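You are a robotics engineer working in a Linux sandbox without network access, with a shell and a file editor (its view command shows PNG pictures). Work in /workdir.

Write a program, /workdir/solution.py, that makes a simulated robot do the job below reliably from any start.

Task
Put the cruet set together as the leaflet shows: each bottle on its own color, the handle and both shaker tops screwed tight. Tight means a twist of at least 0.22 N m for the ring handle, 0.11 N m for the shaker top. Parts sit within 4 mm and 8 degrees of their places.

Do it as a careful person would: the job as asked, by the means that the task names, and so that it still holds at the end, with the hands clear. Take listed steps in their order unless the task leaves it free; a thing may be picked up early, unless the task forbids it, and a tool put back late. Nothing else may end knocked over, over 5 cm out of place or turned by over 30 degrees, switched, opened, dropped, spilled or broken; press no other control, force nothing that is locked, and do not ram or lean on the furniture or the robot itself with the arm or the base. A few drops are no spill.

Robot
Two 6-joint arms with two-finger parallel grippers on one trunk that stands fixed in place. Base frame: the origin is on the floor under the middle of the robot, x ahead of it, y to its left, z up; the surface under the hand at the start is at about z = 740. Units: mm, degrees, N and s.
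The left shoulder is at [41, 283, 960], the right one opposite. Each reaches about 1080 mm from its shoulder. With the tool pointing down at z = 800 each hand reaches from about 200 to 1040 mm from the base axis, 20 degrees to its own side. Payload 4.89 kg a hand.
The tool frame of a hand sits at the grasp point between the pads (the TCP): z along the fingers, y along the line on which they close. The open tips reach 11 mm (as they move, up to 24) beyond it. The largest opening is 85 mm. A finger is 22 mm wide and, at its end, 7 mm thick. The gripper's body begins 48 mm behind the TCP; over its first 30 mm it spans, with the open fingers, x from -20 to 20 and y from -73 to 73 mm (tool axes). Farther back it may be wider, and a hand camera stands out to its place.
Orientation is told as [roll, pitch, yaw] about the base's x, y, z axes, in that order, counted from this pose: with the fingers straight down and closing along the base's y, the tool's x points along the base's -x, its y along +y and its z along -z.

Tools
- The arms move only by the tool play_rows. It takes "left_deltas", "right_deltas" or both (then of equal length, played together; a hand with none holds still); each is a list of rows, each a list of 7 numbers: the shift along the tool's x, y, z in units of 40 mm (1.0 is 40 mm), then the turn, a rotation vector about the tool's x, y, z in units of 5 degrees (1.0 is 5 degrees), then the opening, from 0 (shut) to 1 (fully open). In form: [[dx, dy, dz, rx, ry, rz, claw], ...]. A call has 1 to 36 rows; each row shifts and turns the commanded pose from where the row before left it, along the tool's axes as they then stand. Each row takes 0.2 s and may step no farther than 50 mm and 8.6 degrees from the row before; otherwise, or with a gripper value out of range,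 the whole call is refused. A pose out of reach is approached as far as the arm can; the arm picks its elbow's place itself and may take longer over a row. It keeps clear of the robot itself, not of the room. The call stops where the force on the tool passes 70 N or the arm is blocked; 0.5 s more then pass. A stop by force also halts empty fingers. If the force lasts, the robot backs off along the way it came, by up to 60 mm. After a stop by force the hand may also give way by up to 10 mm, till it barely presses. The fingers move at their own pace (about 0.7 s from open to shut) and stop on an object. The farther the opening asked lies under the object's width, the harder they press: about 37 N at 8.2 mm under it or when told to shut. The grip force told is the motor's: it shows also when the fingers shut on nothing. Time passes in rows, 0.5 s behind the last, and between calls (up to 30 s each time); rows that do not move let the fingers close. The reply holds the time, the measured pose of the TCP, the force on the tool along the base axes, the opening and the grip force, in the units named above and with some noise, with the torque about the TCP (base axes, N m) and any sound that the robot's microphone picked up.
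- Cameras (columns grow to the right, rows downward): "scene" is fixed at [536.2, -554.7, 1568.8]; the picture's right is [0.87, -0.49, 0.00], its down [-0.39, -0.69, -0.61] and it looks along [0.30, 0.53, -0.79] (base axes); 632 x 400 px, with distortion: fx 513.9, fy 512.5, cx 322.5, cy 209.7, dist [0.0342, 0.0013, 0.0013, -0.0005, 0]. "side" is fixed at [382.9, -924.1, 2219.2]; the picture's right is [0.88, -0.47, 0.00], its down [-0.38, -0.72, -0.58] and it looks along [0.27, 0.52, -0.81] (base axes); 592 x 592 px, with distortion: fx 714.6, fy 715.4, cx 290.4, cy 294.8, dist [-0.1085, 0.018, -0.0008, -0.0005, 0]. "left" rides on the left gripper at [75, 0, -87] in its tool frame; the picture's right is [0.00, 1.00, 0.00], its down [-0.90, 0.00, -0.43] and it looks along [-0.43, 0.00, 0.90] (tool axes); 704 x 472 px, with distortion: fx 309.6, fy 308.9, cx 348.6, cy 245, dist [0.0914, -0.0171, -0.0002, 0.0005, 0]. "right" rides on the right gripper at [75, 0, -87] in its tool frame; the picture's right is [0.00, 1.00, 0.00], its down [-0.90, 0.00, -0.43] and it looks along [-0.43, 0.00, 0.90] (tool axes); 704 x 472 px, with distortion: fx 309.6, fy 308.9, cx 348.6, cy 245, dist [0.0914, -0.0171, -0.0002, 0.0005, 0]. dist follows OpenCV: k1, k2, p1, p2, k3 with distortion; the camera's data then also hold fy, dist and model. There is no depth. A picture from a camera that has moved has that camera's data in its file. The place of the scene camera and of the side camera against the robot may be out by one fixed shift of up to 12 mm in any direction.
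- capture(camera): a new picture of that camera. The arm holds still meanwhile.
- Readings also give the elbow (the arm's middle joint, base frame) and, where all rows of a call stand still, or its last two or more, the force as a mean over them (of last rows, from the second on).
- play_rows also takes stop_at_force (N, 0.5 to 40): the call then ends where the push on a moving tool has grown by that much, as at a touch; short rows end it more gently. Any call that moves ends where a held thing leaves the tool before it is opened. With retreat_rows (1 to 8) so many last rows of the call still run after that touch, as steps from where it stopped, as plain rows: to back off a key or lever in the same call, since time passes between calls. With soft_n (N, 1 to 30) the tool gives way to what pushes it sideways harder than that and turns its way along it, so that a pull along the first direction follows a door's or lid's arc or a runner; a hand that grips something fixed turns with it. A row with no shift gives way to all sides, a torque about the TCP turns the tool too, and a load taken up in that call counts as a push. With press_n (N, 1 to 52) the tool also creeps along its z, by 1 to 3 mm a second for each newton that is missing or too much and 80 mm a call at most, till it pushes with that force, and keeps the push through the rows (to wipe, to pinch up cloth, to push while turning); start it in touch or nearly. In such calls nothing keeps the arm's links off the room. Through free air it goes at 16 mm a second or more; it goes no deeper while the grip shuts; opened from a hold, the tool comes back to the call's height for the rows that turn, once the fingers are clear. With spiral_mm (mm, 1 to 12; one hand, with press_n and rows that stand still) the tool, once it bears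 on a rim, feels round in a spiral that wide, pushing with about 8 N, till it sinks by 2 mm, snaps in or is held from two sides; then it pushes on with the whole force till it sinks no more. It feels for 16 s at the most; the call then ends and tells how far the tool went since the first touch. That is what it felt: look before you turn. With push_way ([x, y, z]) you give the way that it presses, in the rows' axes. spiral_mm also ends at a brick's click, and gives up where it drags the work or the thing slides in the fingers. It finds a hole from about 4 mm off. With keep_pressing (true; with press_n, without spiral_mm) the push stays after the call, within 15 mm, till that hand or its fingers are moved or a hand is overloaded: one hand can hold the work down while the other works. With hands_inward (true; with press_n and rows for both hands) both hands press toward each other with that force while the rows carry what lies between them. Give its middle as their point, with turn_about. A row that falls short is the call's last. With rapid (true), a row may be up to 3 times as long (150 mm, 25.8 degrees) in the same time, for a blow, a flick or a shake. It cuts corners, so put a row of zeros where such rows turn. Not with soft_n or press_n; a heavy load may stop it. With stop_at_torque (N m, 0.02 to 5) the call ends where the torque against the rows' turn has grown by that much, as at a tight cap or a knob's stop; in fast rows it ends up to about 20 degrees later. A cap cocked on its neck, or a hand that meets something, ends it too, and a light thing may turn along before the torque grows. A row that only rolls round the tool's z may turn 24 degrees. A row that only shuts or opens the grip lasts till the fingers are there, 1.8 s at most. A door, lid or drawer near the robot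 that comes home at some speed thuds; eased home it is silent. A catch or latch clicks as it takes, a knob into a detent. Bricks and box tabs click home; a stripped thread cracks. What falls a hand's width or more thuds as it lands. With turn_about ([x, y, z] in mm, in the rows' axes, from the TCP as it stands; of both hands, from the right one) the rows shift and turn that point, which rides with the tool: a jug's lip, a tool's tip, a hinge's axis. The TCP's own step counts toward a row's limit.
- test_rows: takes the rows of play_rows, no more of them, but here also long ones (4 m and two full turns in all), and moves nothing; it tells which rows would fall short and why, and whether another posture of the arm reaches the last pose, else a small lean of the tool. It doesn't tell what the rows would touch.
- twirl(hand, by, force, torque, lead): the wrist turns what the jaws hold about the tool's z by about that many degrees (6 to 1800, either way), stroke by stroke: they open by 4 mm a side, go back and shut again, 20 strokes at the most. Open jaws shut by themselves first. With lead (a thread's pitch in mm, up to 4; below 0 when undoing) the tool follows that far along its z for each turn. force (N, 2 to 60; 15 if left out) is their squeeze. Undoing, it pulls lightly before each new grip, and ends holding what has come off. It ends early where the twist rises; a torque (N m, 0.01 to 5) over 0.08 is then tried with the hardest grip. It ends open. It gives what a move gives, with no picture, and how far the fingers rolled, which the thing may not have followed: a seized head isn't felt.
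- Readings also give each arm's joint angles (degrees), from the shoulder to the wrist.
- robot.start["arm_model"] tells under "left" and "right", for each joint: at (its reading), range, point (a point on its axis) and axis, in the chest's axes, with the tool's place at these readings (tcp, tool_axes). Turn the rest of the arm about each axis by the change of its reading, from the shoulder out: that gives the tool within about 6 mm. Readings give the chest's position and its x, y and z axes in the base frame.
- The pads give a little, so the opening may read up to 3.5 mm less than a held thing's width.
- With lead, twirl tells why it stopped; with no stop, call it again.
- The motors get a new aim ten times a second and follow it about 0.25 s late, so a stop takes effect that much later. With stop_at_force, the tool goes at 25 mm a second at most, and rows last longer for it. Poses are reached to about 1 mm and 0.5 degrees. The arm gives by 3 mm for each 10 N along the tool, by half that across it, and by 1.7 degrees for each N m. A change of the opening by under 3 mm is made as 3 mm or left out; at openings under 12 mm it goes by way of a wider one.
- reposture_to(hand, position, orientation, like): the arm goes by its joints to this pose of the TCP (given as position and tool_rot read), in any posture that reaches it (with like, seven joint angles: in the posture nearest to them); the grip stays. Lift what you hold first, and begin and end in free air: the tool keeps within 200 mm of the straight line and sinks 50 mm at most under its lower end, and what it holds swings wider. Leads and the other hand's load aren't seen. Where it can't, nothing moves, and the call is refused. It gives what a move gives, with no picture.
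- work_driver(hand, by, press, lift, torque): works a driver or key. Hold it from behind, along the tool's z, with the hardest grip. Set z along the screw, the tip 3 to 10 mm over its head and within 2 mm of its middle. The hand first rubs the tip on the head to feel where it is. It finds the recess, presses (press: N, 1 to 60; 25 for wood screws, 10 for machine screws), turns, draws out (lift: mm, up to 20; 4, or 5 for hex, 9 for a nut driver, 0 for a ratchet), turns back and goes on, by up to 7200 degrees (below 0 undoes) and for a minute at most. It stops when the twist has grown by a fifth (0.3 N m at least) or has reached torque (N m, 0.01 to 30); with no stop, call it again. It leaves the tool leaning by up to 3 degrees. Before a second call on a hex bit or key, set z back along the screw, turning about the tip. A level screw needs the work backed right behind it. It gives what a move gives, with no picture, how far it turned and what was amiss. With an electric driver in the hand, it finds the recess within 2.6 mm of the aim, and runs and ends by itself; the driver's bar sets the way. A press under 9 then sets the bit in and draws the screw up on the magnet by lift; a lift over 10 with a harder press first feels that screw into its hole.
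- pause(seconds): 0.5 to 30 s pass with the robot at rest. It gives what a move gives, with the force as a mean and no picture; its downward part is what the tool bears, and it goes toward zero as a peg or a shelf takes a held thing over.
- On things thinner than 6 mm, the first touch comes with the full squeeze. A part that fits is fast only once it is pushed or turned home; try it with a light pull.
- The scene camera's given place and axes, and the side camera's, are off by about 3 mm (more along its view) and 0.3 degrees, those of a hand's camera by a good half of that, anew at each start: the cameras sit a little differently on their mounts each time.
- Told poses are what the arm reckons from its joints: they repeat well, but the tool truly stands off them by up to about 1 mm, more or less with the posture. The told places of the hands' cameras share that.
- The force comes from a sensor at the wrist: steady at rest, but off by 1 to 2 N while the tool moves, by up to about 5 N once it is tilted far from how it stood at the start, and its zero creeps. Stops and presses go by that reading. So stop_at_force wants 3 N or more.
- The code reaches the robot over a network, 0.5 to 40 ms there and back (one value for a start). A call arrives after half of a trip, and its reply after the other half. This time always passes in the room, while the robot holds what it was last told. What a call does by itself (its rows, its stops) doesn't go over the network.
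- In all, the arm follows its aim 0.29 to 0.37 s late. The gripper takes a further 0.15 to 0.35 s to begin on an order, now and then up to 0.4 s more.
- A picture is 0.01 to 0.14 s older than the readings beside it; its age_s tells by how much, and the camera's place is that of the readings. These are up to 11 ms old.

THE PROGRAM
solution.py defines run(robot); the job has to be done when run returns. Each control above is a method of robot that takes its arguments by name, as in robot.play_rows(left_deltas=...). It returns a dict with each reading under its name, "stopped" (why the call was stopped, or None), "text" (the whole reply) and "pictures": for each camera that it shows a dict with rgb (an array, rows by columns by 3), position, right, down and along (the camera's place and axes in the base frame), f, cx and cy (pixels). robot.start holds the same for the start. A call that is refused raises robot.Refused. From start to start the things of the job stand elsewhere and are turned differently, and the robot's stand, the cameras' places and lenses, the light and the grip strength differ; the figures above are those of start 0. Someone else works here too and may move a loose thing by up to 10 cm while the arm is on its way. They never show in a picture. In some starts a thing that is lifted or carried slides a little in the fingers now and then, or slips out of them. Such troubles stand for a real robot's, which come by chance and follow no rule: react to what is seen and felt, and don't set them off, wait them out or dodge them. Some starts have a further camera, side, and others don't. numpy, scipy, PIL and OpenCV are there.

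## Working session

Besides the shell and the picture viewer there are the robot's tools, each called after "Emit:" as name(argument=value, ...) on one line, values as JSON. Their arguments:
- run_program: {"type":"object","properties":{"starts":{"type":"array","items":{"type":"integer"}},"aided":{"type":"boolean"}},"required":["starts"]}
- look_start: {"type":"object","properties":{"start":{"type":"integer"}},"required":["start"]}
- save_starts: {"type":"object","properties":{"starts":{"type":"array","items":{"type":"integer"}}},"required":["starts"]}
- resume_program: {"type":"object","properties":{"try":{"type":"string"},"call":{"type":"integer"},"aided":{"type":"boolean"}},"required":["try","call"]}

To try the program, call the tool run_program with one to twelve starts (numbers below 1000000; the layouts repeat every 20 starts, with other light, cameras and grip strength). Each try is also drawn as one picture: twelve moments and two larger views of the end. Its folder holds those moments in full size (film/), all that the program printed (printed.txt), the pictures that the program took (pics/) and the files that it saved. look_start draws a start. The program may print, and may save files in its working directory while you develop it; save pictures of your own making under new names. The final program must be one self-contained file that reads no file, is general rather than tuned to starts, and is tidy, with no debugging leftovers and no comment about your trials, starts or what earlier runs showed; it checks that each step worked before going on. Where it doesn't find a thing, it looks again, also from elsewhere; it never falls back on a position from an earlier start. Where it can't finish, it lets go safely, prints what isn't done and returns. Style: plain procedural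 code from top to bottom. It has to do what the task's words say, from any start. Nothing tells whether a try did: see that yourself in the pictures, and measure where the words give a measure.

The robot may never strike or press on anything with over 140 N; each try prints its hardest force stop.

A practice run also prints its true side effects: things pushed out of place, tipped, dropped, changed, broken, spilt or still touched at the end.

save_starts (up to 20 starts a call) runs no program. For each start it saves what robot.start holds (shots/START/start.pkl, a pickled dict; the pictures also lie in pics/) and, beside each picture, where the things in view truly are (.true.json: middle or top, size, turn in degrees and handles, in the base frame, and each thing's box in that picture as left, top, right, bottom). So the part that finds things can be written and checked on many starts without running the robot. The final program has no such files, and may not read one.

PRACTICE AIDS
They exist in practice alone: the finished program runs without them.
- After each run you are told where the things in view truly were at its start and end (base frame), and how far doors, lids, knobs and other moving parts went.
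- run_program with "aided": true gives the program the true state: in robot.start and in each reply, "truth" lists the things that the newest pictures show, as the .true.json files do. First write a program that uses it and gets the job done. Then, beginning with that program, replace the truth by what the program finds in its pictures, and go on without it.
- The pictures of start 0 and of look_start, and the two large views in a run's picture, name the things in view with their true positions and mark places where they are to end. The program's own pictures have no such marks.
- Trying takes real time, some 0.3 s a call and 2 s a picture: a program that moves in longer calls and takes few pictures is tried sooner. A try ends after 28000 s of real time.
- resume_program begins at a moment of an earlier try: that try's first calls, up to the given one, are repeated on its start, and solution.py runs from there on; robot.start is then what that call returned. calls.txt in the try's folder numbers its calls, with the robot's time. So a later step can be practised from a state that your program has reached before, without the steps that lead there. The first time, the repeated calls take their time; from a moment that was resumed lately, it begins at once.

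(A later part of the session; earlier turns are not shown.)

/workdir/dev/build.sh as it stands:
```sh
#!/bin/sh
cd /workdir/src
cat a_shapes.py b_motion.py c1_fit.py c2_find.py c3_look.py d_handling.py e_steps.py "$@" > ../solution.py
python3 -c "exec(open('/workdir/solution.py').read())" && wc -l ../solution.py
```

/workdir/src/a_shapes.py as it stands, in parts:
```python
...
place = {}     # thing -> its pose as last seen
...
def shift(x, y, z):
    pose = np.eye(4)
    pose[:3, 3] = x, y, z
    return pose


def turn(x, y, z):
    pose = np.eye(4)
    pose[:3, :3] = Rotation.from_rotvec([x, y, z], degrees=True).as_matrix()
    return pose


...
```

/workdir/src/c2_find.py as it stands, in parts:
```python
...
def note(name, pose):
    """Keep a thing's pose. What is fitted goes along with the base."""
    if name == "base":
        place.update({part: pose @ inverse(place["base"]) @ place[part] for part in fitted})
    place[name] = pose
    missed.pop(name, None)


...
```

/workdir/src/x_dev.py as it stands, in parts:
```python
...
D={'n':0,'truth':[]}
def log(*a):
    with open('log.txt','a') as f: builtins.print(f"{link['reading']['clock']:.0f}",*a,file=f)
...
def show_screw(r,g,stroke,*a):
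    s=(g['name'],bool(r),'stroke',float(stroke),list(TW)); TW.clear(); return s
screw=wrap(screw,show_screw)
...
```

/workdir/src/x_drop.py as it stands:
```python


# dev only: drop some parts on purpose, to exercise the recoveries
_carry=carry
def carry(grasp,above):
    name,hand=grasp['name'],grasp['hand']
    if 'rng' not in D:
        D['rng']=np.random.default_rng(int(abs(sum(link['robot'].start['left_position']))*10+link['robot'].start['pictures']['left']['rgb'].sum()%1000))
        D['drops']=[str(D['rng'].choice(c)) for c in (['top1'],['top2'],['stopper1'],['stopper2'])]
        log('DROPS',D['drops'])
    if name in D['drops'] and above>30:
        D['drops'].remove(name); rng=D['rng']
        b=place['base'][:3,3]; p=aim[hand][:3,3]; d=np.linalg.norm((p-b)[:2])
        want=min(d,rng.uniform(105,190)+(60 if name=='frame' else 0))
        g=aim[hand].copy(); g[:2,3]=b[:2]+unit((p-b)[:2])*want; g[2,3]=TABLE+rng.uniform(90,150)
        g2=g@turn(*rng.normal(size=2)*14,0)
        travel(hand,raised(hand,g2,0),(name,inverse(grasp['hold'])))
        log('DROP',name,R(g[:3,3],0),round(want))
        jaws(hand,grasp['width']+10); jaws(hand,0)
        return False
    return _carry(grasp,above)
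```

```bash
cd /workdir; for d in runs/01[5-9]_*; do awk -v d=${d#runs/} '/DROP /{skip=NR} /left the tool/{if(NR-skip>12)print d,$1,"SLIP",$(NF-3),$(NF-2),$(NF-1); skip=NR} /pick_up.*False/{if(NR-skip>25 && !s[$3]++)print d,$1,$3,"grip failed"}' $d/log.txt; done; echo; grep -h "^[0-9]* screw" runs/019_*/log.txt | awk '{print $3,$4,$6,NF-6,$(NF-2),$(NF-1),$NF}' | column -c 200
```

```text
015_start1 pick_up ('frame', grip failed
015_start1 !! SLIP [678.6, -240.8, 926.6]
015_start10 !! SLIP [747.5, -221.8, 790.9]
015_start2 !! SLIP [627.4, 357.0, 924.9]
018_start21 424 SLIP [662.4, -56.0, 923.9]
018_start24 198 ('handle', grip failed
018_start30 540 ('top1', grip failed
019_start13 285 SLIP [752.5, 212.8, 803.1]
019_start13 608 SLIP [852.9, -20.1, 937.3]
019_start14 412 SLIP [593.1, 60.1, 958.3]
019_start15 978 ('top2', grip failed
019_start17 857 SLIP [676.7, -209.6, 940.2]
019_start18 669 ('top1', grip failed
019_start18 1139 ('stopper2', grip failed
019_start25 228 SLIP [726.0, 258.9, 894.8]
019_start25 617 ('top1', grip failed
019_start26 776 SLIP [775.1, -141.7, 900.3]
019_start26 1026 SLIP [722.1, 168.1, 896.5]
019_start39 248 SLIP [569.9, -2.5, 870.3]
019_start39 1133 ('stopper1', grip failed
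awk: fatal: cannot open file `runs/016_start7/log.txt' for reading: No such file or directory
bash: column: command not found
```

```bash
cd /workdir; grep -h "^[0-9]* screw" runs/019_*/log.txt | sed "s/.*screw (//; s/'stroke', //" | cut -c1-170; for s in 13:285 14:412 25:228 39:248 26:1026; do awk -v t=${s#*:} '$1>=t-14 && $1<=t+25' runs/019_start${s%:*}/log.txt | grep -v "look_at" | cut -c1-140; echo; done
```

```text
'handle', True, 180.0, [0.05, 0.18, 0.28, 0.33, 0.42]) 
'top1', True, 81.0, [0.07, 0.04, 0.11, 0.19, 0.22, 0.2, 0.2, 0.22, 0.23, 0.29, 0.22, 0.18, 0.25, 0.33]) 
'handle', True, 180.0, [-0.01, 0.12, 0.19, 0.29, 0.35]) 
'top1', True, 81.0, [-0.01, 0.06, 0.06, 0.11, 0.14, 0.16, 0.16, 0.13, 0.14, 0.15, 0.16, 0.18, 0.17, 0.19, 0.24]) 
'top2', True, 84.0, [0.01, -0.01, 0.1, -0.0, 0.18, 0.19, 0.18, 0.18, 0.26]) 
'handle', True, 180.0, [0.02, 0.19, 0.24, 0.32, 0.4]) 
'top1', True, 84.0, [0.02, 0.07, 0.08, 0.13, 0.12, 0.16, 0.16, 0.17, 0.15, 0.09, 0.07, 0.15, 0.19, 0.2, 0.18, 0.31]) 
'handle', True, 180.0, [-0.03, 0.08, 0.06, 0.12, 0.18, 0.25, 0.3, 0.37]) 
'top1', True, 84.0, [0.01, 0.11, 0.12, 0.15, 0.19, 0.18, 0.03, 0.2, 0.21, 0.17, 0.32]) 
'top2', True, 81.0, [-0.03, -0.04, -0.04, 0.07, 0.11, 0.09, 0.12, 0.13, 0.14, 0.13, 0.14, 0.11, 0.23]) 
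'handle', True, 180.0, [0.02, 0.08, 0.12, 0.15, 0.21, 0.25, 0.33, 0.39]) 
'top1', True, 78.0, [0.01, -0.0, 0.06, 0.12, 0.17, 0.16, 0.18, 0.14, 0.2, 0.19, 0.22, 0.41]) 
'top2', True, 78.0, [0.01, 0.08, 0.11, 0.13, 0.13, 0.16, 0.14, 0.18, 0.2, 0.24, 0.25]) 
'handle', True, 180.0, [0.0, 0.04, 0.09, 0.12, 0.14, 0.2, 0.25, 0.31, 0.38]) 
'top1', True, 90.0, [0.02, 0.01, 0.14, 0.14, 0.17, 0.21, 0.17, 0.2, 0.33]) 
'top2', True, 75.0, [0.01, 0.01, 0.15, 0.14, 0.18, 0.19, 0.2, 0.2, 0.31]) 
'handle', True, 180.0, [0.0, 0.06, 0.08, 0.11, 0.15, 0.2, 0.25, 0.32, 0.38]) 
'top1', True, 78.0, [-0.01, 0.0, 0.09, 0.12, 0.12, 0.16, 0.17, 0.19, 0.19, 0.18, 0.29]) 
'top2', True, 72.0, [-0.0, -0.01, 0.02, 0.13, 0.16, 0.17, 0.18, 0.18, 0.19, 0.26]) 
'handle', True, 180.0, [-0.01, 0.06, 0.11, 0.16, 0.24, 0.27, 0.35]) 
'top1', True, 87.0, [0.0, -0.02, -0.01, 0.12, 0.14, 0.17, 0.19, 0.16, 0.19, 0.22, 0.23, 0.24, 0.31]) 
'handle', True, 180.0, [0.05, 0.08, 0.1, 0.15, 0.17, 0.24, 0.3, 0.37, 0.39, 0.49]) 
'top1', True, 78.0, [-0.02, 0.04, 0.1, 0.12, 0.12, 0.15, 0.16, 0.15, 0.15, 0.46]) 
'handle', True, 180.0, [-0.0, 0.07, 0.09, 0.14, 0.19, 0.24, 0.3, 0.38]) 
'top1', True, 84.0, [-0.01, 0.07, 0.08, 0.11, 0.02, 0.12, 0.12, 0.17, 0.16, 0.17, 0.26]) 
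'top2', True, 84.0, [-0.02, -0.01, 0.1, 0.12, 0.12, 0.15, 0.17, 0.15, 0.17, 0.24]) 
'handle', True, 180.0, [0.0, 0.12, 0.19, 0.3, 0.37]) 
'top1', True, 84.0, [0.0, 0.0, -0.0, 0.08, 0.17, 0.17, 0.17, 0.22, 0.25]) 
'handle', True, 180.0, [-0.0, 0.09, 0.1, 0.13, 0.19, 0.21, 0.27, 0.34, 0.39]) 
'top1', True, 75.0, [0.03, 0.03, 0.02, 0.16, 0.17, 0.18, 0.2, 0.18, 0.23, 0.29]) 
'top2', True, 84.0, [0.03, 0.02, 0.13, 0.16, 0.15, 0.2, 0.22, 0.21, 0.22, 0.2, 0.19, 0.16, 0.16, 0.12, 0.13, 0.19, 0.19, 0.22, 0.29]) 
284 pick_up ('handle', 'left', True, 'tilt', 49, 'cost', 18.7, 'w', 24.0) 
285   !! left stopped in row 2 (left hand): the held thing left the tool; the comman [] [752.5, 212.8, 803.1] 0.0
285 lose ('handle', [752.0, 213.0, 803.0]) 
288 put_down ('handle', False, [740.0, 190.0, 740.0], 0) 
288 set_out ('handle', True) 
302 locate handle [740.0, 182.0, 754.0] err[0.3, -0.1, -0.2] lean 97/97 97:0.57*0.33 97:0.33*0.16 97:0.33*0.14 
302 plan_fitting ('handle', 'none') 

411 pick_up ('pepper', 'left', True, 'tilt', 8, 'cost', 8.6, 'w', 36.0) 
412   !! left stopped in row 6 (left hand): the held thing left the tool; the comman [] [593.1, 60.1, 958.3] 0.0
412 insert ('pepper', False) 
412 lose ('pepper', [593.0, 60.0, 958.0]) 
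416 put_down ('pepper', False, [590.0, 60.0, 740.0], 0) 
428 locate pepper [561.0, 35.0, 758.0] err[8.1, 55.4, 0.0] lean 90/90 90:0.50*0.38 90:0.45*0.28 0:0.37*0.15 
428 plan_fitting ('pepper', 'none') 

226 pick_up ('handle', 'left', True, 'tilt', 0, 'cost', 5.9, 'w', 7.6) 
228   !! left stopped in row 8 (left hand): the held thing left the tool; the comman [] [726.0, 258.9, 894.8] 0.0
228 DROP handle [691.0, 166.0, 933.0] 115
230 insert ('handle', False) 
230 lose ('handle', [726.0, 259.0, 895.0]) 
233 put_down ('handle', False, [730.0, 260.0, 740.0], 0) 
244 locate handle [736.0, 281.0, 754.0] err[-1.2, 0.4, -0.2] lean 97/97 97:0.50*0.29 97:0.29*0.15 97:0.29*0.15 
244 plan_fitting ('handle', 'none') 

247 pick_up ('handle', 'left', True, 'tilt', 0, 'cost', 6.0, 'w', 7.7) 
248   !! left stopped in row 6 (left hand): the held thing left the tool; the comman [] [569.9, -2.5, 870.3] 0.0
248 insert ('handle', False) 
248 lose ('handle', [570.0, -2.0, 870.0]) 
251 put_down ('handle', False, [560.0, 50.0, 740.0], 0) 
265 locate handle [562.0, 38.0, 740.0] err[-0.8, 0.2, -0.0] lean 0/0 0:0.49*0.32 0:0.35*0.04 0:0.34*0.02 

1022 pick_up ('stopper1', 'left', True, 'tilt', 0, 'cost', 7.3, 'w', 20.9) 
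1026   !! left stopped in row 15 (left hand): the held thing left the tool; the comma ['heard: thud'] [722.1, 168.1, 896.5] 0.0
1026 insert ('stopper1', False) 
1026 lose ('stopper1', [722.0, 168.0, 896.0]) 
1029 put_down ('stopper1', False, [720.0, 170.0, 740.0], 0) 
1040 locate stopper1 [740.0, 87.0, 750.0] err[-2.1, -40.6, 1.5] lean 90/87 90:0.44*0.33 0:0.49*0.13 90:0.36*0.11 
1040 plan_fitting ('stopper1', 'none') 
```

```bash
cd /workdir; python3 - <<'EOF'
p='src/x_drop.py'; s=open(p).read()
s=s.replace("        log('DROPS',D['drops'])\n","""        D['drops']=[D['drops'][D['rng'].integers(2)],D['drops'][2+D['rng'].integers(2)]]
        D['shift']=str(D['rng'].choice(['frame','handle','pepper','vinegar','oil','top1','stopper1']))
        log('DROPS',D['drops'],D['shift'])
    if name==D['shift'] and above>30:
        D['shift']=None; r=_carry(grasp,above); a=D['rng'].uniform(0,6.28)
        note('base',shift(60*math.cos(a),60*math.sin(a),0)@place['base']@turn(0,0,D['rng'].uniform(-30,30))); log('SHIFT',name)
        return r
""")
open(p,'w').write(s)
EOF
dev/build.sh x_dev.py x_drop.py
```

```text
1501 ../solution.py
```

Emit:
run_program(starts=[28,29,31,32,33,34,35,36,37,38,41,42], aided=true)

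```text
start 28: the program ran to its end; ended at 430 s after 318 calls; force stops 0; side effects: none; picture: runs/020_start28/film.png
truly, at the start (base frame, mm): cruet stand base middle [857.0, 56.0, 782.0], turned -99.0 degrees; bottle frame middle [981.0, 418.0, 750.0], turned -18.0 degrees; oil cruet middle [695.0, 43.0, 790.0], turned 67.0 degrees; cruet stopper middle [791.0, 557.0, 760.0], turned 135.0 degrees; vinegar cruet middle [921.0, -108.0, 790.0], turned -169.0 degrees; cruet stopper middle [971.0, 53.0, 760.0], turned -53.0 degrees; salt shaker middle [908.0, -235.0, 779.0], turned -2.0 degrees; pepper shaker middle [610.0, -289.0, 779.0], turned -117.0 degrees; ring handle middle [907.0, 242.0, 749.0], turned 30.0 degrees; shaker top middle [691.0, -26.0, 751.0], turned 58.0 degrees; shaker top middle [784.0, -108.0, 751.0], turned 165.0 degrees; stopper holder middle [820.0, 450.0, 751.0], turned -90.0 degrees
truly, at the end (base frame, mm): cruet stand base middle [566.0, 162.0, 782.0], turned -107.0 degrees; bottle frame middle [566.0, 162.0, 801.0], turned -18.0 degrees; oil cruet middle [695.0, 43.0, 790.0], turned 67.0 degrees; cruet stopper middle [791.0, 557.0, 760.0], turned 135.0 degrees; vinegar cruet middle [921.0, -108.0, 790.0], turned -169.0 degrees; cruet stopper middle [971.0, 53.0, 760.0], turned -53.0 degrees; salt shaker middle [908.0, -235.0, 779.0], turned -2.0 degrees; pepper shaker middle [610.0, -289.0, 779.0], turned -117.0 degrees; ring handle middle [566.0, 162.0, 857.0], turned -94.0 degrees; shaker top middle [691.0, -26.0, 751.0], turned 58.0 degrees; shaker top middle [784.0, -108.0, 751.0], turned 165.0 degrees
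Not done: the ring handle screwed tight; the pepper bottle on its blue field; the salt bottle on its white field; the vinegar bottle on its red field; the oil bottle on its green field; the salt shaker's top screwed tight; the pepper shaker's top screwed tight; the oil cruet's stopper; the vinegar cruet's stopper

start 29: the program ran to its end; ended at 399 s after 208 calls; force stops 1, the hardest at 105 N; side effects: none; picture: runs/020_start29/film.png
truly, at the start (base frame, mm): cruet stand base middle [757.0, 71.0, 782.0], turned -164.0 degrees; bottle frame middle [648.0, 275.0, 750.0], turned -176.0 degrees; oil cruet middle [900.0, -306.0, 790.0], turned -121.0 degrees; cruet stopper middle [964.0, 266.0, 760.0], turned 156.0 degrees; vinegar cruet middle [897.0, -52.0, 790.0], turned -155.0 degrees; cruet stopper middle [1003.0, 352.0, 760.0], turned -11.0 degrees; salt shaker middle [636.0, -66.0, 779.0], turned -177.0 degrees; pepper shaker middle [866.0, -190.0, 779.0], turned -58.0 degrees; ring handle middle [908.0, 239.0, 749.0], turned -1.0 degrees; shaker top middle [733.0, -120.0, 751.0], turned -62.0 degrees; shaker top middle [711.0, -71.0, 751.0], turned -91.0 degrees; stopper holder middle [820.0, 400.0, 751.0], turned -90.0 degrees
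truly, at the end (base frame, mm): cruet stand base middle [602.0, 98.0, 782.0], turned 156.0 degrees; bottle frame middle [645.0, 132.0, 778.0], turned 166.0 degrees; oil cruet middle [900.0, -306.0, 790.0], turned -121.0 degrees; cruet stopper middle [964.0, 266.0, 760.0], turned 156.0 degrees; vinegar cruet middle [897.0, -52.0, 790.0], turned -155.0 degrees; cruet stopper middle [1003.0, 352.0, 760.0], turned -11.0 degrees; salt shaker middle [636.0, -66.0, 779.0], turned -177.0 degrees; pepper shaker middle [866.0, -190.0, 779.0], turned -58.0 degrees; ring handle middle [908.0, 239.0, 749.0], turned -1.0 degrees; shaker top middle [733.0, -120.0, 751.0], turned -62.0 degrees; shaker top middle [711.0, -71.0, 751.0], turned -91.0 degrees
Not done: the frame on the post; the ring handle screwed tight; the pepper bottle on its blue field; the salt bottle on its white field; the vinegar bottle on its red field; the oil bottle on its green field; the salt shaker's top screwed tight; the pepper shaker's top screwed tight; the oil cruet's stopper; the vinegar cruet's stopper

start 31: the program ran to its end; ended at 1256 s after 776 calls; force stops 0; side effects: none; picture: runs/020_start31/film.png
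truly, at the start (base frame, mm): cruet stand base middle [899.0, 30.0, 782.0], turned -164.0 degrees; bottle frame middle [635.0, 82.0, 750.0], turned 133.0 degrees; oil cruet middle [732.0, -380.0, 790.0], turned -160.0 degrees; cruet stopper middle [791.0, 246.0, 760.0], turned 139.0 degrees; vinegar cruet middle [907.0, -229.0, 790.0], turned 119.0 degrees; cruet stopper middle [659.0, 219.0, 760.0], turned -158.0 degrees; salt shaker middle [732.0, -59.0, 779.0], turned -158.0 degrees; pepper shaker middle [776.0, 91.0, 779.0], turned 11.0 degrees; ring handle middle [914.0, 396.0, 749.0], turned -27.0 degrees; shaker top middle [572.0, -137.0, 751.0], turned -87.0 degrees; shaker top middle [833.0, -339.0, 751.0], turned -32.0 degrees
truly, at the end (base frame, mm): cruet stand base middle [571.0, -290.0, 782.0], turned 135.0 degrees; bottle frame middle [571.0, -290.0, 800.0], turned 45.0 degrees; oil cruet middle [571.0, -338.0, 802.0], turned 134.0 degrees; cruet stopper middle [571.0, -338.0, 859.0], turned 34.0 degrees; vinegar cruet middle [523.0, -291.0, 802.0], turned 134.0 degrees; cruet stopper middle [523.0, -291.0, 858.0], turned 52.0 degrees; salt shaker middle [619.0, -290.0, 791.0], turned -139.0 degrees; pepper shaker middle [571.0, -242.0, 791.0], turned 131.0 degrees; ring handle middle [571.0, -290.0, 853.0], turned -13.0 degrees; shaker top middle [619.0, -290.0, 829.0], turned -106.0 degrees; shaker top middle [571.0, -242.0, 829.0], turned -117.0 degrees
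The cruet set is together.

start 32: the program ran to its end; ended at 1257 s after 748 calls; force stops 0; side effects: none; picture: runs/020_start32/film.png
truly, at the start (base frame, mm): cruet stand base middle [782.0, 73.0, 782.0], turned 105.0 degrees; bottle frame middle [847.0, 282.0, 750.0], turned -86.0 degrees; oil cruet middle [861.0, -96.0, 790.0], turned -99.0 degrees; cruet stopper middle [678.0, 538.0, 760.0], turned 43.0 degrees; vinegar cruet middle [974.0, 130.0, 790.0], turned 53.0 degrees; cruet stopper middle [735.0, 479.0, 760.0], turned 12.0 degrees; salt shaker middle [696.0, -230.0, 779.0], turned -30.0 degrees; pepper shaker middle [982.0, -29.0, 779.0], turned 80.0 degrees; ring handle middle [673.0, 243.0, 749.0], turned 91.0 degrees; shaker top middle [865.0, -168.0, 751.0], turned -124.0 degrees; shaker top middle [683.0, -54.0, 751.0], turned 133.0 degrees; stopper holder middle [820.0, 450.0, 751.0], turned -90.0 degrees
truly, at the end (base frame, mm): cruet stand base middle [631.0, 90.0, 782.0], turned 75.0 degrees; bottle frame middle [632.0, 90.0, 800.0], turned -105.0 degrees; oil cruet middle [590.0, 65.0, 802.0], turned -15.0 degrees; cruet stopper middle [608.0, 132.0, 858.0], turned 140.0 degrees; vinegar cruet middle [607.0, 132.0, 802.0], turned 75.0 degrees; cruet stopper middle [591.0, 65.0, 858.0], turned 126.0 degrees; salt shaker middle [654.0, 48.0, 791.0], turned 74.0 degrees; pepper shaker middle [673.0, 114.0, 791.0], turned -19.0 degrees; ring handle middle [631.0, 90.0, 853.0], turned 163.0 degrees; shaker top middle [673.0, 114.0, 829.0], turned -180.0 degrees; shaker top middle [654.0, 48.0, 829.0], turned -139.0 degrees
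The cruet set is together.

start 33: the program ran to its end; ended at 1399 s after 825 calls; force stops 0; side effects: none; picture: runs/020_start33/film.png
truly, at the start (base frame, mm): cruet stand base middle [709.0, 22.0, 782.0], turned -163.0 degrees; bottle frame middle [727.0, 242.0, 750.0], turned 130.0 degrees; oil cruet middle [569.0, -213.0, 790.0], turned 84.0 degrees; cruet stopper middle [865.0, 328.0, 760.0], turned 31.0 degrees; vinegar cruet middle [864.0, -20.0, 790.0], turned -19.0 degrees; cruet stopper middle [960.0, 270.0, 760.0], turned 172.0 degrees; salt shaker middle [844.0, 75.0, 779.0], turned -39.0 degrees; pepper shaker middle [869.0, -260.0, 779.0], turned 24.0 degrees; ring handle middle [920.0, 171.0, 749.0], turned 107.0 degrees; shaker top middle [929.0, 73.0, 751.0], turned 134.0 degrees; shaker top middle [636.0, -129.0, 751.0], turned 178.0 degrees
truly, at the end (base frame, mm): cruet stand base middle [639.0, 32.0, 782.0], turned 150.0 degrees; bottle frame middle [640.0, 32.0, 800.0], turned 60.0 degrees; oil cruet middle [651.0, -15.0, 802.0], turned 60.0 degrees; cruet stopper middle [651.0, -15.0, 858.0], turned 59.0 degrees; vinegar cruet middle [593.0, 20.0, 802.0], turned 150.0 degrees; cruet stopper middle [593.0, 19.0, 858.0], turned -177.0 degrees; salt shaker middle [686.0, 45.0, 791.0], turned 146.0 degrees; pepper shaker middle [627.0, 79.0, 791.0], turned 56.0 degrees; ring handle middle [639.0, 32.0, 853.0], turned 162.0 degrees; shaker top middle [686.0, 45.0, 829.0], turned 173.0 degrees; shaker top middle [627.0, 79.0, 829.0], turned 33.0 degrees
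The cruet set is together.

start 34: the program ran to its end; ended at 398 s after 261 calls; force stops 0; side effects: none; picture: runs/020_start34/film.png
truly, at the start (base frame, mm): cruet stand base middle [849.0, 65.0, 782.0], turned -174.0 degrees; bottle frame middle [628.0, 220.0, 750.0], turned -73.0 degrees; oil cruet middle [958.0, -273.0, 790.0], turned 38.0 degrees; cruet stopper middle [758.0, 517.0, 760.0], turned 49.0 degrees; vinegar cruet middle [879.0, -282.0, 790.0], turned 86.0 degrees; cruet stopper middle [815.0, 333.0, 760.0], turned 60.0 degrees; salt shaker middle [808.0, -118.0, 779.0], turned 29.0 degrees; pepper shaker middle [601.0, 57.0, 779.0], turned 78.0 degrees; ring handle middle [848.0, 244.0, 749.0], turned -93.0 degrees; shaker top middle [744.0, -190.0, 751.0], turned -65.0 degrees; shaker top middle [961.0, -61.0, 751.0], turned -41.0 degrees
truly, at the end (base frame, mm): cruet stand base middle [577.0, -140.0, 782.0], turned 150.0 degrees; bottle frame middle [578.0, -141.0, 801.0], turned -120.0 degrees; oil cruet middle [958.0, -273.0, 790.0], turned 38.0 degrees; cruet stopper middle [758.0, 517.0, 760.0], turned 49.0 degrees; vinegar cruet middle [879.0, -282.0, 790.0], turned 86.0 degrees; cruet stopper middle [815.0, 333.0, 760.0], turned 60.0 degrees; salt shaker middle [808.0, -118.0, 779.0], turned 29.0 degrees; pepper shaker middle [601.0, 57.0, 779.0], turned 78.0 degrees; ring handle middle [577.0, -140.0, 857.0], turned -160.0 degrees; shaker top middle [744.0, -190.0, 751.0], turned -65.0 degrees; shaker top middle [961.0, -61.0, 751.0], turned -41.0 degrees
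Not done: the ring handle screwed tight; the pepper bottle on its blue field; the salt bottle on its white field; the vinegar bottle on its red field; the oil bottle on its green field; the salt shaker's top screwed tight; the pepper shaker's top screwed tight; the oil cruet's stopper; the vinegar cruet's stopper

start 35: the program ran to its end; ended at 1596 s after 988 calls; force stops 1, the hardest at 81 N; side effects: none; picture: runs/020_start35/film.png
truly, at the start (base frame, mm): cruet stand base middle [882.0, 59.0, 782.0], turned 168.0 degrees; bottle frame middle [625.0, 258.0, 750.0], turned 96.0 degrees; oil cruet middle [796.0, -229.0, 790.0], turned -70.0 degrees; cruet stopper middle [941.0, 409.0, 760.0], turned 115.0 degrees; vinegar cruet middle [902.0, -90.0, 790.0], turned 153.0 degrees; cruet stopper middle [845.0, 360.0, 760.0], turned 15.0 degrees; salt shaker middle [860.0, -267.0, 779.0], turned -93.0 degrees; pepper shaker middle [739.0, -47.0, 779.0], turned 65.0 degrees; ring handle middle [863.0, 254.0, 749.0], turned 33.0 degrees; shaker top middle [588.0, -147.0, 751.0], turned 82.0 degrees; shaker top middle [930.0, -179.0, 751.0], turned 49.0 degrees
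truly, at the end (base frame, mm): cruet stand base middle [562.0, 28.0, 782.0], turned 141.0 degrees; bottle frame middle [562.0, 28.0, 800.0], turned 50.0 degrees; oil cruet middle [566.0, -20.0, 802.0], turned -129.0 degrees; cruet stopper middle [566.0, -20.0, 858.0], turned 13.0 degrees; vinegar cruet middle [513.0, 23.0, 802.0], turned -129.0 degrees; cruet stopper middle [513.0, 23.0, 858.0], turned 155.0 degrees; salt shaker middle [608.0, 33.0, 791.0], turned -39.0 degrees; pepper shaker middle [555.0, 76.0, 791.0], turned 141.0 degrees; ring handle middle [562.0, 28.0, 853.0], turned -52.0 degrees; shaker top middle [555.0, 76.0, 829.0], turned 150.0 degrees; shaker top middle [608.0, 33.0, 829.0], turned 140.0 degrees
The cruet set is together.

start 36: the program ran to its end; ended at 1257 s after 802 calls; force stops 2, the hardest at 81 N; side effects: none; picture: runs/020_start36/film.png
truly, at the start (base frame, mm): cruet stand base middle [658.0, 22.0, 782.0], turned -78.0 degrees; bottle frame middle [785.0, 210.0, 750.0], turned -107.0 degrees; oil cruet middle [876.0, 80.0, 790.0], turned 113.0 degrees; cruet stopper middle [972.0, 87.0, 760.0], turned 123.0 degrees; vinegar cruet middle [959.0, -10.0, 790.0], turned -2.0 degrees; cruet stopper middle [934.0, 275.0, 760.0], turned -130.0 degrees; salt shaker middle [788.0, 35.0, 779.0], turned -48.0 degrees; pepper shaker middle [972.0, -413.0, 779.0], turned 54.0 degrees; ring handle middle [905.0, -108.0, 749.0], turned 163.0 degrees; shaker top middle [893.0, -215.0, 751.0], turned -59.0 degrees; shaker top middle [640.0, -146.0, 751.0], turned -65.0 degrees; stopper holder middle [820.0, 350.0, 751.0], turned -90.0 degrees
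truly, at the end (base frame, mm): cruet stand base middle [591.0, 58.0, 782.0], turned -137.0 degrees; bottle frame middle [592.0, 58.0, 800.0], turned -137.0 degrees; oil cruet middle [640.0, 57.0, 802.0], turned -47.0 degrees; cruet stopper middle [640.0, 56.0, 858.0], turned 133.0 degrees; vinegar cruet middle [590.0, 10.0, 802.0], turned 43.0 degrees; cruet stopper middle [591.0, 10.0, 858.0], turned -166.0 degrees; salt shaker middle [593.0, 106.0, 791.0], turned -141.0 degrees; pepper shaker middle [543.0, 59.0, 791.0], turned 43.0 degrees; ring handle middle [591.0, 58.0, 853.0], turned 15.0 degrees; shaker top middle [593.0, 106.0, 829.0], turned 36.0 degrees; shaker top middle [543.0, 59.0, 829.0], turned -81.0 degrees
The cruet set is together.

start 37: the program ran to its end; ended at 1025 s after 626 calls; force stops 0; side effects: none; picture: runs/020_start37/film.png
truly, at the start (base frame, mm): cruet stand base middle [833.0, 105.0, 782.0], turned -90.0 degrees; bottle frame middle [719.0, 291.0, 750.0], turned 68.0 degrees; oil cruet middle [724.0, -228.0, 790.0], turned -31.0 degrees; cruet stopper middle [918.0, 416.0, 760.0], turned 166.0 degrees; vinegar cruet middle [670.0, 77.0, 790.0], turned -34.0 degrees; cruet stopper middle [795.0, 541.0, 760.0], turned 158.0 degrees; salt shaker middle [806.0, -51.0, 779.0], turned -103.0 degrees; pepper shaker middle [936.0, -43.0, 779.0], turned -126.0 degrees; ring handle middle [895.0, 307.0, 749.0], turned 142.0 degrees; shaker top middle [823.0, -204.0, 751.0], turned 54.0 degrees; shaker top middle [664.0, -34.0, 751.0], turned -156.0 degrees; stopper holder middle [820.0, 450.0, 751.0], turned -90.0 degrees
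truly, at the end (base frame, mm): cruet stand base middle [577.0, -115.0, 782.0], turned -154.0 degrees; bottle frame middle [577.0, -116.0, 800.0], turned 26.0 degrees; oil cruet middle [724.0, -228.0, 790.0], turned -31.0 degrees; cruet stopper middle [918.0, 416.0, 760.0], turned 166.0 degrees; vinegar cruet middle [509.0, -310.0, 758.0], turned -59.0 degrees; cruet stopper middle [795.0, 541.0, 760.0], turned 158.0 degrees; salt shaker middle [592.0, -71.0, 791.0], turned -64.0 degrees; pepper shaker middle [532.0, -100.0, 791.0], turned -154.0 degrees; ring handle middle [577.0, -115.0, 853.0], turned 103.0 degrees; shaker top middle [823.0, -204.0, 751.0], turned 54.0 degrees; shaker top middle [664.0, -34.0, 751.0], turned -156.0 degrees
Not done: the vinegar bottle on its red field; the oil bottle on its green field; the salt shaker's top screwed tight; the pepper shaker's top screwed tight; the oil cruet's stopper; the vinegar cruet's stopper

start 38: the program ran to its end; ended at 1353 s after 806 calls; force stops 0; side effects: none; picture: runs/020_start38/film.png
truly, at the start (base frame, mm): cruet stand base middle [828.0, 216.0, 782.0], turned 20.0 degrees; bottle frame middle [614.0, 340.0, 750.0], turned 15.0 degrees; oil cruet middle [943.0, 71.0, 790.0], turned 33.0 degrees; cruet stopper middle [959.0, 288.0, 760.0], turned 27.0 degrees; vinegar cruet middle [725.0, -119.0, 790.0], turned -31.0 degrees; cruet stopper middle [673.0, 78.0, 760.0], turned 73.0 degrees; salt shaker middle [829.0, -194.0, 779.0], turned 153.0 degrees; pepper shaker middle [979.0, -101.0, 779.0], turned -13.0 degrees; ring handle middle [937.0, 407.0, 749.0], turned -80.0 degrees; shaker top middle [806.0, -113.0, 751.0], turned 57.0 degrees; shaker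 top middle [759.0, 29.0, 751.0], turned 65.0 degrees; stopper holder middle [820.0, 450.0, 751.0], turned -90.0 degrees
truly, at the end (base frame, mm): cruet stand base middle [568.0, -29.0, 782.0], turned -30.0 degrees; bottle frame middle [568.0, -30.0, 800.0], turned -30.0 degrees; oil cruet middle [556.0, 17.0, 802.0], turned 60.0 degrees; cruet stopper middle [615.0, -16.0, 858.0], turned -5.0 degrees; vinegar cruet middle [614.0, -16.0, 802.0], turned -30.0 degrees; cruet stopper middle [556.0, 18.0, 858.0], turned 116.0 degrees; salt shaker middle [521.0, -42.0, 791.0], turned 146.0 degrees; pepper shaker middle [580.0, -76.0, 791.0], turned 56.0 degrees; ring handle middle [568.0, -29.0, 853.0], turned 31.0 degrees; shaker top middle [580.0, -76.0, 829.0], turned -23.0 degrees; shaker top middle [521.0, -42.0, 829.0], turned 111.0 degrees
The cruet set is together.

start 41: the program ran to its end; ended at 1373 s after 811 calls; force stops 0; side effects: none; picture: runs/020_start41/film.png
truly, at the start (base frame, mm): cruet stand base middle [834.0, -131.0, 782.0], turned -87.0 degrees; bottle frame middle [778.0, 58.0, 750.0], turned 0.0 degrees; oil cruet middle [949.0, -74.0, 790.0], turned -117.0 degrees; cruet stopper middle [592.0, 171.0, 760.0], turned 122.0 degrees; vinegar cruet middle [770.0, -304.0, 790.0], turned 31.0 degrees; cruet stopper middle [882.0, 120.0, 760.0], turned -32.0 degrees; salt shaker middle [686.0, -246.0, 779.0], turned 144.0 degrees; pepper shaker middle [664.0, -63.0, 779.0], turned 18.0 degrees; ring handle middle [651.0, 255.0, 749.0], turned 25.0 degrees; shaker top middle [897.0, -581.0, 751.0], turned -113.0 degrees; shaker top middle [908.0, -263.0, 751.0], turned 126.0 degrees
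truly, at the end (base frame, mm): cruet stand base middle [568.0, 42.0, 782.0], turned -61.0 degrees; bottle frame middle [568.0, 43.0, 800.0], turned 29.0 degrees; oil cruet middle [582.0, 89.0, 802.0], turned 118.0 degrees; cruet stopper middle [615.0, 29.0, 858.0], turned -169.0 degrees; vinegar cruet middle [614.0, 30.0, 802.0], turned 29.0 degrees; cruet stopper middle [583.0, 89.0, 858.0], turned 60.0 degrees; salt shaker middle [522.0, 56.0, 791.0], turned -155.0 degrees; pepper shaker middle [555.0, -4.0, 791.0], turned 115.0 degrees; ring handle middle [568.0, 42.0, 853.0], turned 148.0 degrees; shaker top middle [555.0, -4.0, 829.0], turned 77.0 degrees; shaker top middle [522.0, 56.0, 829.0], turned 121.0 degrees
The cruet set is together.

start 42: the program ran to its end; ended at 371 s after 228 calls; force stops 0; side effects: none; picture: runs/020_start42/film.png
truly, at the start (base frame, mm): cruet stand base middle [663.0, 71.0, 782.0], turned -17.0 degrees; bottle frame middle [828.0, 269.0, 750.0], turned -5.0 degrees; oil cruet middle [832.0, -242.0, 790.0], turned 111.0 degrees; cruet stopper middle [929.0, 532.0, 760.0], turned 4.0 degrees; vinegar cruet middle [631.0, -192.0, 790.0], turned 108.0 degrees; cruet stopper middle [856.0, 100.0, 760.0], turned -140.0 degrees; salt shaker middle [938.0, 201.0, 779.0], turned -176.0 degrees; pepper shaker middle [873.0, -55.0, 779.0], turned -116.0 degrees; ring handle middle [612.0, 460.0, 749.0], turned 2.0 degrees; shaker top middle [884.0, 21.0, 751.0], turned -9.0 degrees; shaker top middle [955.0, -165.0, 751.0], turned 156.0 degrees; stopper holder middle [820.0, 500.0, 751.0], turned -90.0 degrees
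truly, at the end (base frame, mm): cruet stand base middle [663.0, 71.0, 782.0], turned -17.0 degrees; bottle frame middle [663.0, 70.0, 801.0], turned -17.0 degrees; oil cruet middle [832.0, -242.0, 790.0], turned 111.0 degrees; cruet stopper middle [929.0, 532.0, 760.0], turned 4.0 degrees; vinegar cruet middle [631.0, -192.0, 790.0], turned 108.0 degrees; cruet stopper middle [856.0, 100.0, 760.0], turned -140.0 degrees; salt shaker middle [938.0, 201.0, 779.0], turned -176.0 degrees; pepper shaker middle [873.0, -55.0, 779.0], turned -116.0 degrees; ring handle middle [663.0, 71.0, 855.0], turned -53.0 degrees; shaker top middle [884.0, 21.0, 751.0], turned -9.0 degrees; shaker top middle [955.0, -165.0, 751.0], turned 156.0 degrees
Not done: the ring handle screwed tight; the pepper bottle on its blue field; the salt bottle on its white field; the vinegar bottle on its red field; the oil bottle on its green field; the salt shaker's top screwed tight; the pepper shaker's top screwed tight; the oil cruet's stopper; the vinegar cruet's stopper
```

```bash
cd /workdir; for s in 28 34 42; do echo "== $s"; grep DROPS runs/020_start$s/log.txt; tail -19 runs/020_start$s/log.txt | cut -c1-230; done
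```

```text
== 28
83 DROPS ['top1', 'stopper1'] vinegar
328      look_in_hand p30 handle 0.30 d [0.5, -0.3, -1.1] [-0.2, -0.8, 0.0] err[-0.3, -3.0, -0.4] lean 1/3
328      look_at_stand p30 frame 0.45 d [-0.1, -0.3, -0.2] [0.0, 0.0, 0.1] err[-0.2, -0.4, -0.3] lean 0/0
328      look_at_stand p30 base 0.52 d [-0.4, 0.1, 0.0] [-0.0, 0.0, -0.1] err[-0.3, -0.3, 0.2] lean 0/0
334 touch_down ('handle', 11.8, [0.3, 0.0, 0.4]) 
338 touch_down ('handle', 11.7, [0.7, -0.7, 0.4]) 
344 touch_down ('handle', 11.9, [0.5, -0.8, 0.0]) 
347 touch_down ('handle', 11.6, [0.6, -0.5, 0.6]) 
353 touch_down ('handle', 11.8, [0.5, -0.1, -0.4]) 
359 touch_down ('handle', 2.7, [4.3, -1.8, -0.5]) 
359 insert ('handle', True) 
418 screw ('handle', False, 'stroke', 180.0, [-0.03, 0.02, 0.03, 0.04, 0.03, 0.05, 0.03, 0.03, 0.05, 0.03, 0.05, 0.04, 0.04, 0.06, 0.03, 0.03, 0.08, 0.05, 0.05, 0.07, -0.0, 0.03, 0.04, 0.01, 0.03, 0.04, 0.05, 0.01, 0.02, 0.04]) 
422      look_at_stand p31 frame 0.51 d [-1.9, 0.6, 0.1] [0.0, 0.0, -2.5] err[-0.0, -0.8, -0.2] lean 0/0
422      look_at_stand p31 base 0.46 d [-0.2, 0.1, 0.0] [0.0, -0.0, 0.4] err[-0.3, -0.6, 0.2] lean 0/0
422      sits p31 handle 0.15 d [-0.4, 0.1, 0.0] [-0.1, -0.3, -0.2] err[-1.4, 0.5, -3.8] lean 4/0
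426      look_at_stand p32 frame 0.47 d [-0.3, -0.0, -0.1] [0.0, 0.0, 0.2] err[-0.3, -0.8, -0.3] lean 0/0
426      look_at_stand p32 base 0.47 d [0.1, -0.1, 0.0] [0.0, 0.0, -0.2] err[-0.5, -0.7, 0.1] lean 0/0
426      sits p32 handle 0.19 d [-0.5, -0.5, -0.3] [-0.1, -0.3, -0.4] err[-1.9, -0.1, -4.2] lean 4/0
426 sits ('handle', True) 
430 END ['frame', 'handle']
== 34
83 DROPS ['top1', 'stopper2'] handle
238      look_in_hand p26 handle 0.45 d [-0.2, -0.2, -0.3] [-0.1, -0.0, 0.0] err[-0.2, -0.4, -0.5] lean 0/1
244 touch_down ('handle', -0.9, [-0.2, 0.2, 0.3]) 
247 put_down ('handle', True, [710.0, 130.0, 740.0], 0) 
247 lose ('handle', [710.0, 130.0, 740.0]) 
267 locate base [577.0, -140.0, 740.0] err[-0.3, -0.2, -0.0] lean 0/0 0:0.33*0.47 0:0.42*0.21 0:0.23*0.14 
292 locate handle [710.0, 130.0, 740.0] err[-0.1, -0.9, 0.0] lean 0/0 0:0.42*0.46 0:0.41*0.03 0:0.39*0.04 
300      look_at p33 handle 0.41 d [-0.2, 0.6, 0.0] [0.0, 0.0, -0.3] err[-0.3, -0.3, 0.0] lean 0/0
313 pick_up ('handle', 'left', True, 'tilt', 0, 'cost', 6.1, 'w', 7.8) 
318      look_in_hand p34 handle 0.38 d [0.2, 0.1, -1.7] [-0.5, -0.5, -0.1] err[0.3, -0.4, -1.3] lean 1/0
318      look_at_stand p34 frame 0.58 d [0.8, -0.5, 0.0] [0.0, -0.0, -0.1] err[-0.6, 0.3, -0.5] lean 0/0
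318      look_at_stand p34 base 0.52 d [-0.1, -0.1, 0.0] [-0.0, 0.0, -0.0] err[0.4, -0.9, 0.0] lean 0/0
323 touch_down ('handle', 2.8, [-1.9, 2.3, -0.7]) 
323 insert ('handle', True) 
390 screw ('handle', False, 'stroke', 180.0, [-0.02, 0.06, 0.05, 0.06, 0.06, 0.06, 0.05, 0.07, 0.08, 0.08, 0.06, 0.06, 0.04, 0.06, 0.07, 0.05, 0.04, 0.06, 0.01, 0.04, 0.05, 0.02, 0.04, 0.04, 0.05, 0.05, 0.06, 0.03, 0.03, 0.05]) 
393      look_at_stand p35 frame 0.49 d [-0.0, -0.3, -0.0] [-0.0, -0.0, 0.1] err[-0.6, -0.1, -0.5] lean 0/0
393      look_at_stand p35 base 0.52 d [-0.2, 0.2, 0.0] [0.0, -0.0, -0.3] err[0.2, -1.0, 0.0] lean 0/0
393      sits p35 handle 0.38 d [0.5, 1.0, 0.4] [-0.6, -0.3, -0.6] err[1.0, -0.6, -3.6] lean 1/0
393 sits ('handle', True) 
398 END ['frame', 'handle']
== 42
138 DROPS ['top2', 'stopper2'] oil
206      look_at p24 handle 0.39 d [1.6, 0.5, 0.0] [0.0, -0.0, 0.0] cerr[-1.3, 1.2, -0.2] lean 97/97
219 pick_up ('handle', 'left', True, 'tilt', 49, 'cost', 17.6, 'w', 24.0) 
225      look_in_hand p25 handle 0.44 d [-0.0, 0.1, 1.1] [0.1, -0.1, -0.0] err[0.6, 2.2, -0.1] lean 0/2
230 touch_down ('handle', -0.1, [1.7, -0.3, -1.3]) 
233 put_down ('handle', True, [590.0, 520.0, 740.0], 0) 
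233 set_out ('handle', True) 
239      look_at p26 handle 0.44 d [-1.3, 0.3, 0.0] [0.0, 0.0, 4.2] err[-1.3, 0.3, 0.0] lean 0/0
252 pick_up ('handle', 'left', True, 'tilt', 0, 'cost', 5.3, 'w', 7.7) 
258      look_in_hand p27 handle 0.39 d [-0.3, -0.2, -2.0] [-0.0, -0.1, 0.0] err[-0.2, 0.3, -1.8] lean 0/0
258      look_at_stand p27 frame 0.54 d [0.2, -0.3, -0.1] [-0.0, -0.0, -0.1] err[-0.4, 1.4, -0.6] lean 0/0
258      look_at_stand p27 base 0.56 d [-0.0, -0.0, 0.0] [-0.0, 0.0, 0.2] err[-0.2, 0.5, -0.2] lean 0/0
264 touch_down ('handle', 2.7, [1.1, -2.7, -1.8]) 
264 insert ('handle', True) 
363 screw ('handle', False, 'stroke', 180.0, [0.01, 0.03, 0.06, 0.03, 0.02, 0.04, 0.03, 0.01, 0.03, 0.04, 0.04, 0.02, -0.0, 0.03, 0.02, 0.03, 0.04, 0.05, 0.03, -0.0, 0.05, 0.04, 0.02, 0.04, 0.02, 0.06, 0.04, 0.02, 0.02, 0.02]) 
367      look_at_stand p28 frame 0.58 d [0.1, 0.1, -0.3] [-0.0, -0.0, 0.2] err[-0.3, 1.6, -0.9] lean 0/0
367      look_at_stand p28 base 0.49 d [-0.3, 0.2, 0.0] [-0.0, -0.0, -0.1] err[-0.4, 0.8, -0.4] lean 0/0
367      sits p28 handle 0.40 d [-0.1, -0.4, 0.1] [0.2, -0.2, -0.5] err[-0.1, 0.3, -2.3] lean 0/0
367 sits ('handle', True) 
371 END ['frame', 'handle']
```

```bash
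cd /workdir; for s in 29 37; do echo "== $s"; awk '/SHIFT/{f=1} f' runs/020_start$s/log.txt | grep -vE "locate (oil|pepper|salt|holder|handle|top|stopper)" | cut -c1-150 | head -34; done; grep -A3 -B3 -h "force" runs/020_start3[56]/log.txt | cut -c1-160
```

```text
== 29
226 SHIFT frame
226      look_in_hand p27 frame 0.60 d [-0.5, -0.5, -0.6] [0.1, 0.0, 0.1] err[-0.4, -0.4, -0.9] lean 0/0
226      look_at_stand p27 base 0.08 d [-0.9, -1.9, -0.0] [0.0, 0.0, 2.5] err[58.7, 8.0, -0.0] lean 0/0
226 lose ('base', [630.0, 90.0, 740.0]) 
226 insert ('frame', False) 
228   !! left stopped in row 6 (left hand): the force on the tool passed its limit a [] [569.8, 94.3, 850.9] 25.0
232   !! left stopped in row 9 (left hand): the held thing left the tool; the comman [] [690.8, 117.8, 795.4] 0.0
232 lose ('frame', [691.0, 118.0, 795.0]) 
235 put_down ('frame', False, [690.0, 120.0, 740.0], 0) 
250 locate base [602.0, 98.0, 740.0] err[-0.3, -0.4, 0.0] lean 0/0 0:0.63*0.42 
271 locate frame None  0:0.18*0.14 
303 locate vinegar [897.0, -52.0, 740.0] err[0.4, -0.3, 0.0] lean 0/0 0:0.35*0.57 90:0.35*0.23 90:0.35*0.19 cpu4
303 locate base [602.0, 98.0, 740.0] err[-0.2, -0.5, -0.0] lean 0/0 0:0.63*0.43 
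303 locate frame None  0:0.17*0.09 0:0.17*0.07 
365 locate vinegar [897.0, -52.0, 740.0] err[0.2, -0.2, 0.0] lean 0/0 0:0.37*0.64 90:0.39*0.07 90:0.39*0.06 cpu4
365 locate base [602.0, 97.0, 740.0] err[-0.4, -0.6, 0.0] lean 0/0 0:0.65*0.41 
365 locate frame None  0:0.17*0.03 
399 END []
== 37
525 SHIFT vinegar
526      look_in_hand p37 vinegar 0.61 d [0.5, 0.7, 1.4] [1.0, -0.9, -0.0] err[1.3, 0.7, 1.0] lean 1/0
526      look_at_stand p37 frame 0.11 d [0.6, -1.4, -0.0] [0.0, -0.0, 1.6] err[44.8, 39.2, 0.4] lean 0/0
526 lose ('base', [611.0, -107.0, 740.0]) 
526 insert ('vinegar', False) 
528      look_in_hand p38 vinegar 0.06 d [-0.1, -0.0, -0.3] [-0.0, 0.0, -0.0] cerr[-2.1, -1.6, -7.8] lean 1/36
534 touch_down ('vinegar', -10.5, [0.2, 0.5, -0.7]) 
536 put_down ('vinegar', True, [540.0, -270.0, 740.0], 0) 
536 lose ('vinegar', [540.0, -270.0, 740.0]) 
552 locate base [569.0, -143.0, 740.0] err[0.3, -0.2, -0.0] lean 0/0 0:0.33*0.57 0:0.25*0.06 
574 locate vinegar [565.0, -242.0, 758.0] cerr[0.5, -0.3, -0.0] lean 90/90 90:0.42*0.41 90:0.40*0.23 0:0.27*0.15 
574 plan_fitting ('vinegar', 'none') 
584      look_at p45 vinegar 0.54 d [-0.6, 0.0, 0.0] [-0.0, 0.0, -0.1] cerr[-0.1, -0.3, -0.0] lean 90/90
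596 pick_up ('vinegar', 'right', True, 'tilt', 2, 'cost', 4.4, 'w', 36.0) 
600      look_in_hand p46 vinegar 0.44 d [-0.4, 0.2, -0.0] [-0.0, -0.1, -0.1] cerr[-0.6, 0.2, 0.7] lean 90/90
603 touch_down ('vinegar', 0.7, [1.1, 0.4, 0.1]) 
606 put_down ('vinegar', True, [540.0, -330.0, 758.0], 90) 
606 set_out ('vinegar', True) cpu4
606 plan_fitting ('vinegar', 'none') 
618   !! left None ['left hand out of reach, approached as far as the arm can: row 1 (row 1: the arm '] [406.1, -293.5, 894.5] 56.5
618      look_at p47 vinegar 0.42 d [0.9, -0.6, 0.0] [0.0, 0.0, -0.5] cerr[-0.1, 0.4, 0.0] lean 90/90
620   !! left None ['left hand out of reach, approached as far as the arm can: row 1 (row 1: the arm '] [425.5, -305.6, 851.1] 56.5
621   !! left None ['left hand out of reach, approached as far as the arm can: row 1 (row 1: the arm '] [425.6, -305.3, 851.1] 56.5
622   !! left None ['left hand out of reach, approached as far as the arm can: row 1 (row 1: the arm '] [425.6, -305.3, 851.1] 56.5
632   !! left None ['left hand out of reach, approached as far as the arm can: row 2 (row 2: the arm '] [447.4, -331.0, 785.5] 56.5
632 lose ('vinegar', [541.0, -331.0, 758.0]) 
632 pick_up ('vinegar', 'left', False, 'tilt', 42, 'cost', 19.5, 'w', 56.5) 
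632 set_out ('vinegar', True) 
634   !! left None ['left hand out of reach, approached as far as the arm can: row 1 (row 1: the arm '] [447.4, -330.9, 788.5] 56.5
650 locate vinegar [544.0, -355.0, 758.0] cerr[0.7, 1.5, 0.0] lean 90/90 90:0.40*0.44 90:0.37*0.38 0:0.23*0.09 
650 plan_fitting ('vinegar', 'none') 
659   !! left None ['left hand out of reach, approached as far as the arm can: row 11 (row 11: joint '] [498.9, 67.1, 766.8] 64.8
660      look_at p51 vinegar 0.00 d [0.0, 0.0, 0.0] [-0.0, -0.0, -0.0] cerr[-11.3, -26.5, 0.0] lean 90/90
660 lose ('vinegar', [544.0, -355.0, 758.0]) 
1270      look_at_stand p91 frame 0.07 d [0.4, 1.0, 0.0] [0.0, -0.0, 0.5] err[-32.6, 31.8, -15.4] lean 0/18
1270 lose ('base', [513.0, 44.0, 740.0]) 
1270 insert ('stopper1', False) 
1272   !! left stopped in row 6 (left hand): the force on the tool passed its limit a [] [581.2, 24.8, 916.8] 20.5
1276      look_in_hand p92 stopper1 0.17 d [0.1, -0.0, -0.6] [-0.1, -0.1, 0.0] cerr[5.0, -8.0, -12.2] lean 0/48
1282 touch_down ('stopper1', -8.6, [1.6, -0.9, 0.7]) 
1284 put_down ('stopper1', True, [660.0, 140.0, 740.0], 0) 
--
165 lose ('base', [535.0, 29.0, 740.0]) 
165 insert ('frame', False) 
168      look_in_hand p21 frame 0.53 d [0.0, 0.0, 1.3] [0.2, 0.1, -0.1] err[-0.3, -0.5, 0.3] lean 0/0
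169   !! left stopped in row 1 (left hand): the force on the tool passed its limit a [] [588.7, 1.2, 817.7] 24.8
169 touch_down ('frame', 49.9, [-3.0, 2.2, 7.0]) 
171   !! left stopped in row 7 (left hand): the force on the tool passed its limit a [] [591.2, 61.4, 836.5] 24.8
176      look_in_hand p22 frame 0.54 d [0.5, -0.3, -2.8] [-0.2, 0.2, -2.3] err[-0.1, -0.7, -0.3] lean 0/0
181 touch_down ('frame', -0.4, [0.2, 0.3, -0.2]) 
184 put_down ('frame', True, [700.0, 200.0, 740.0], 0) 
```

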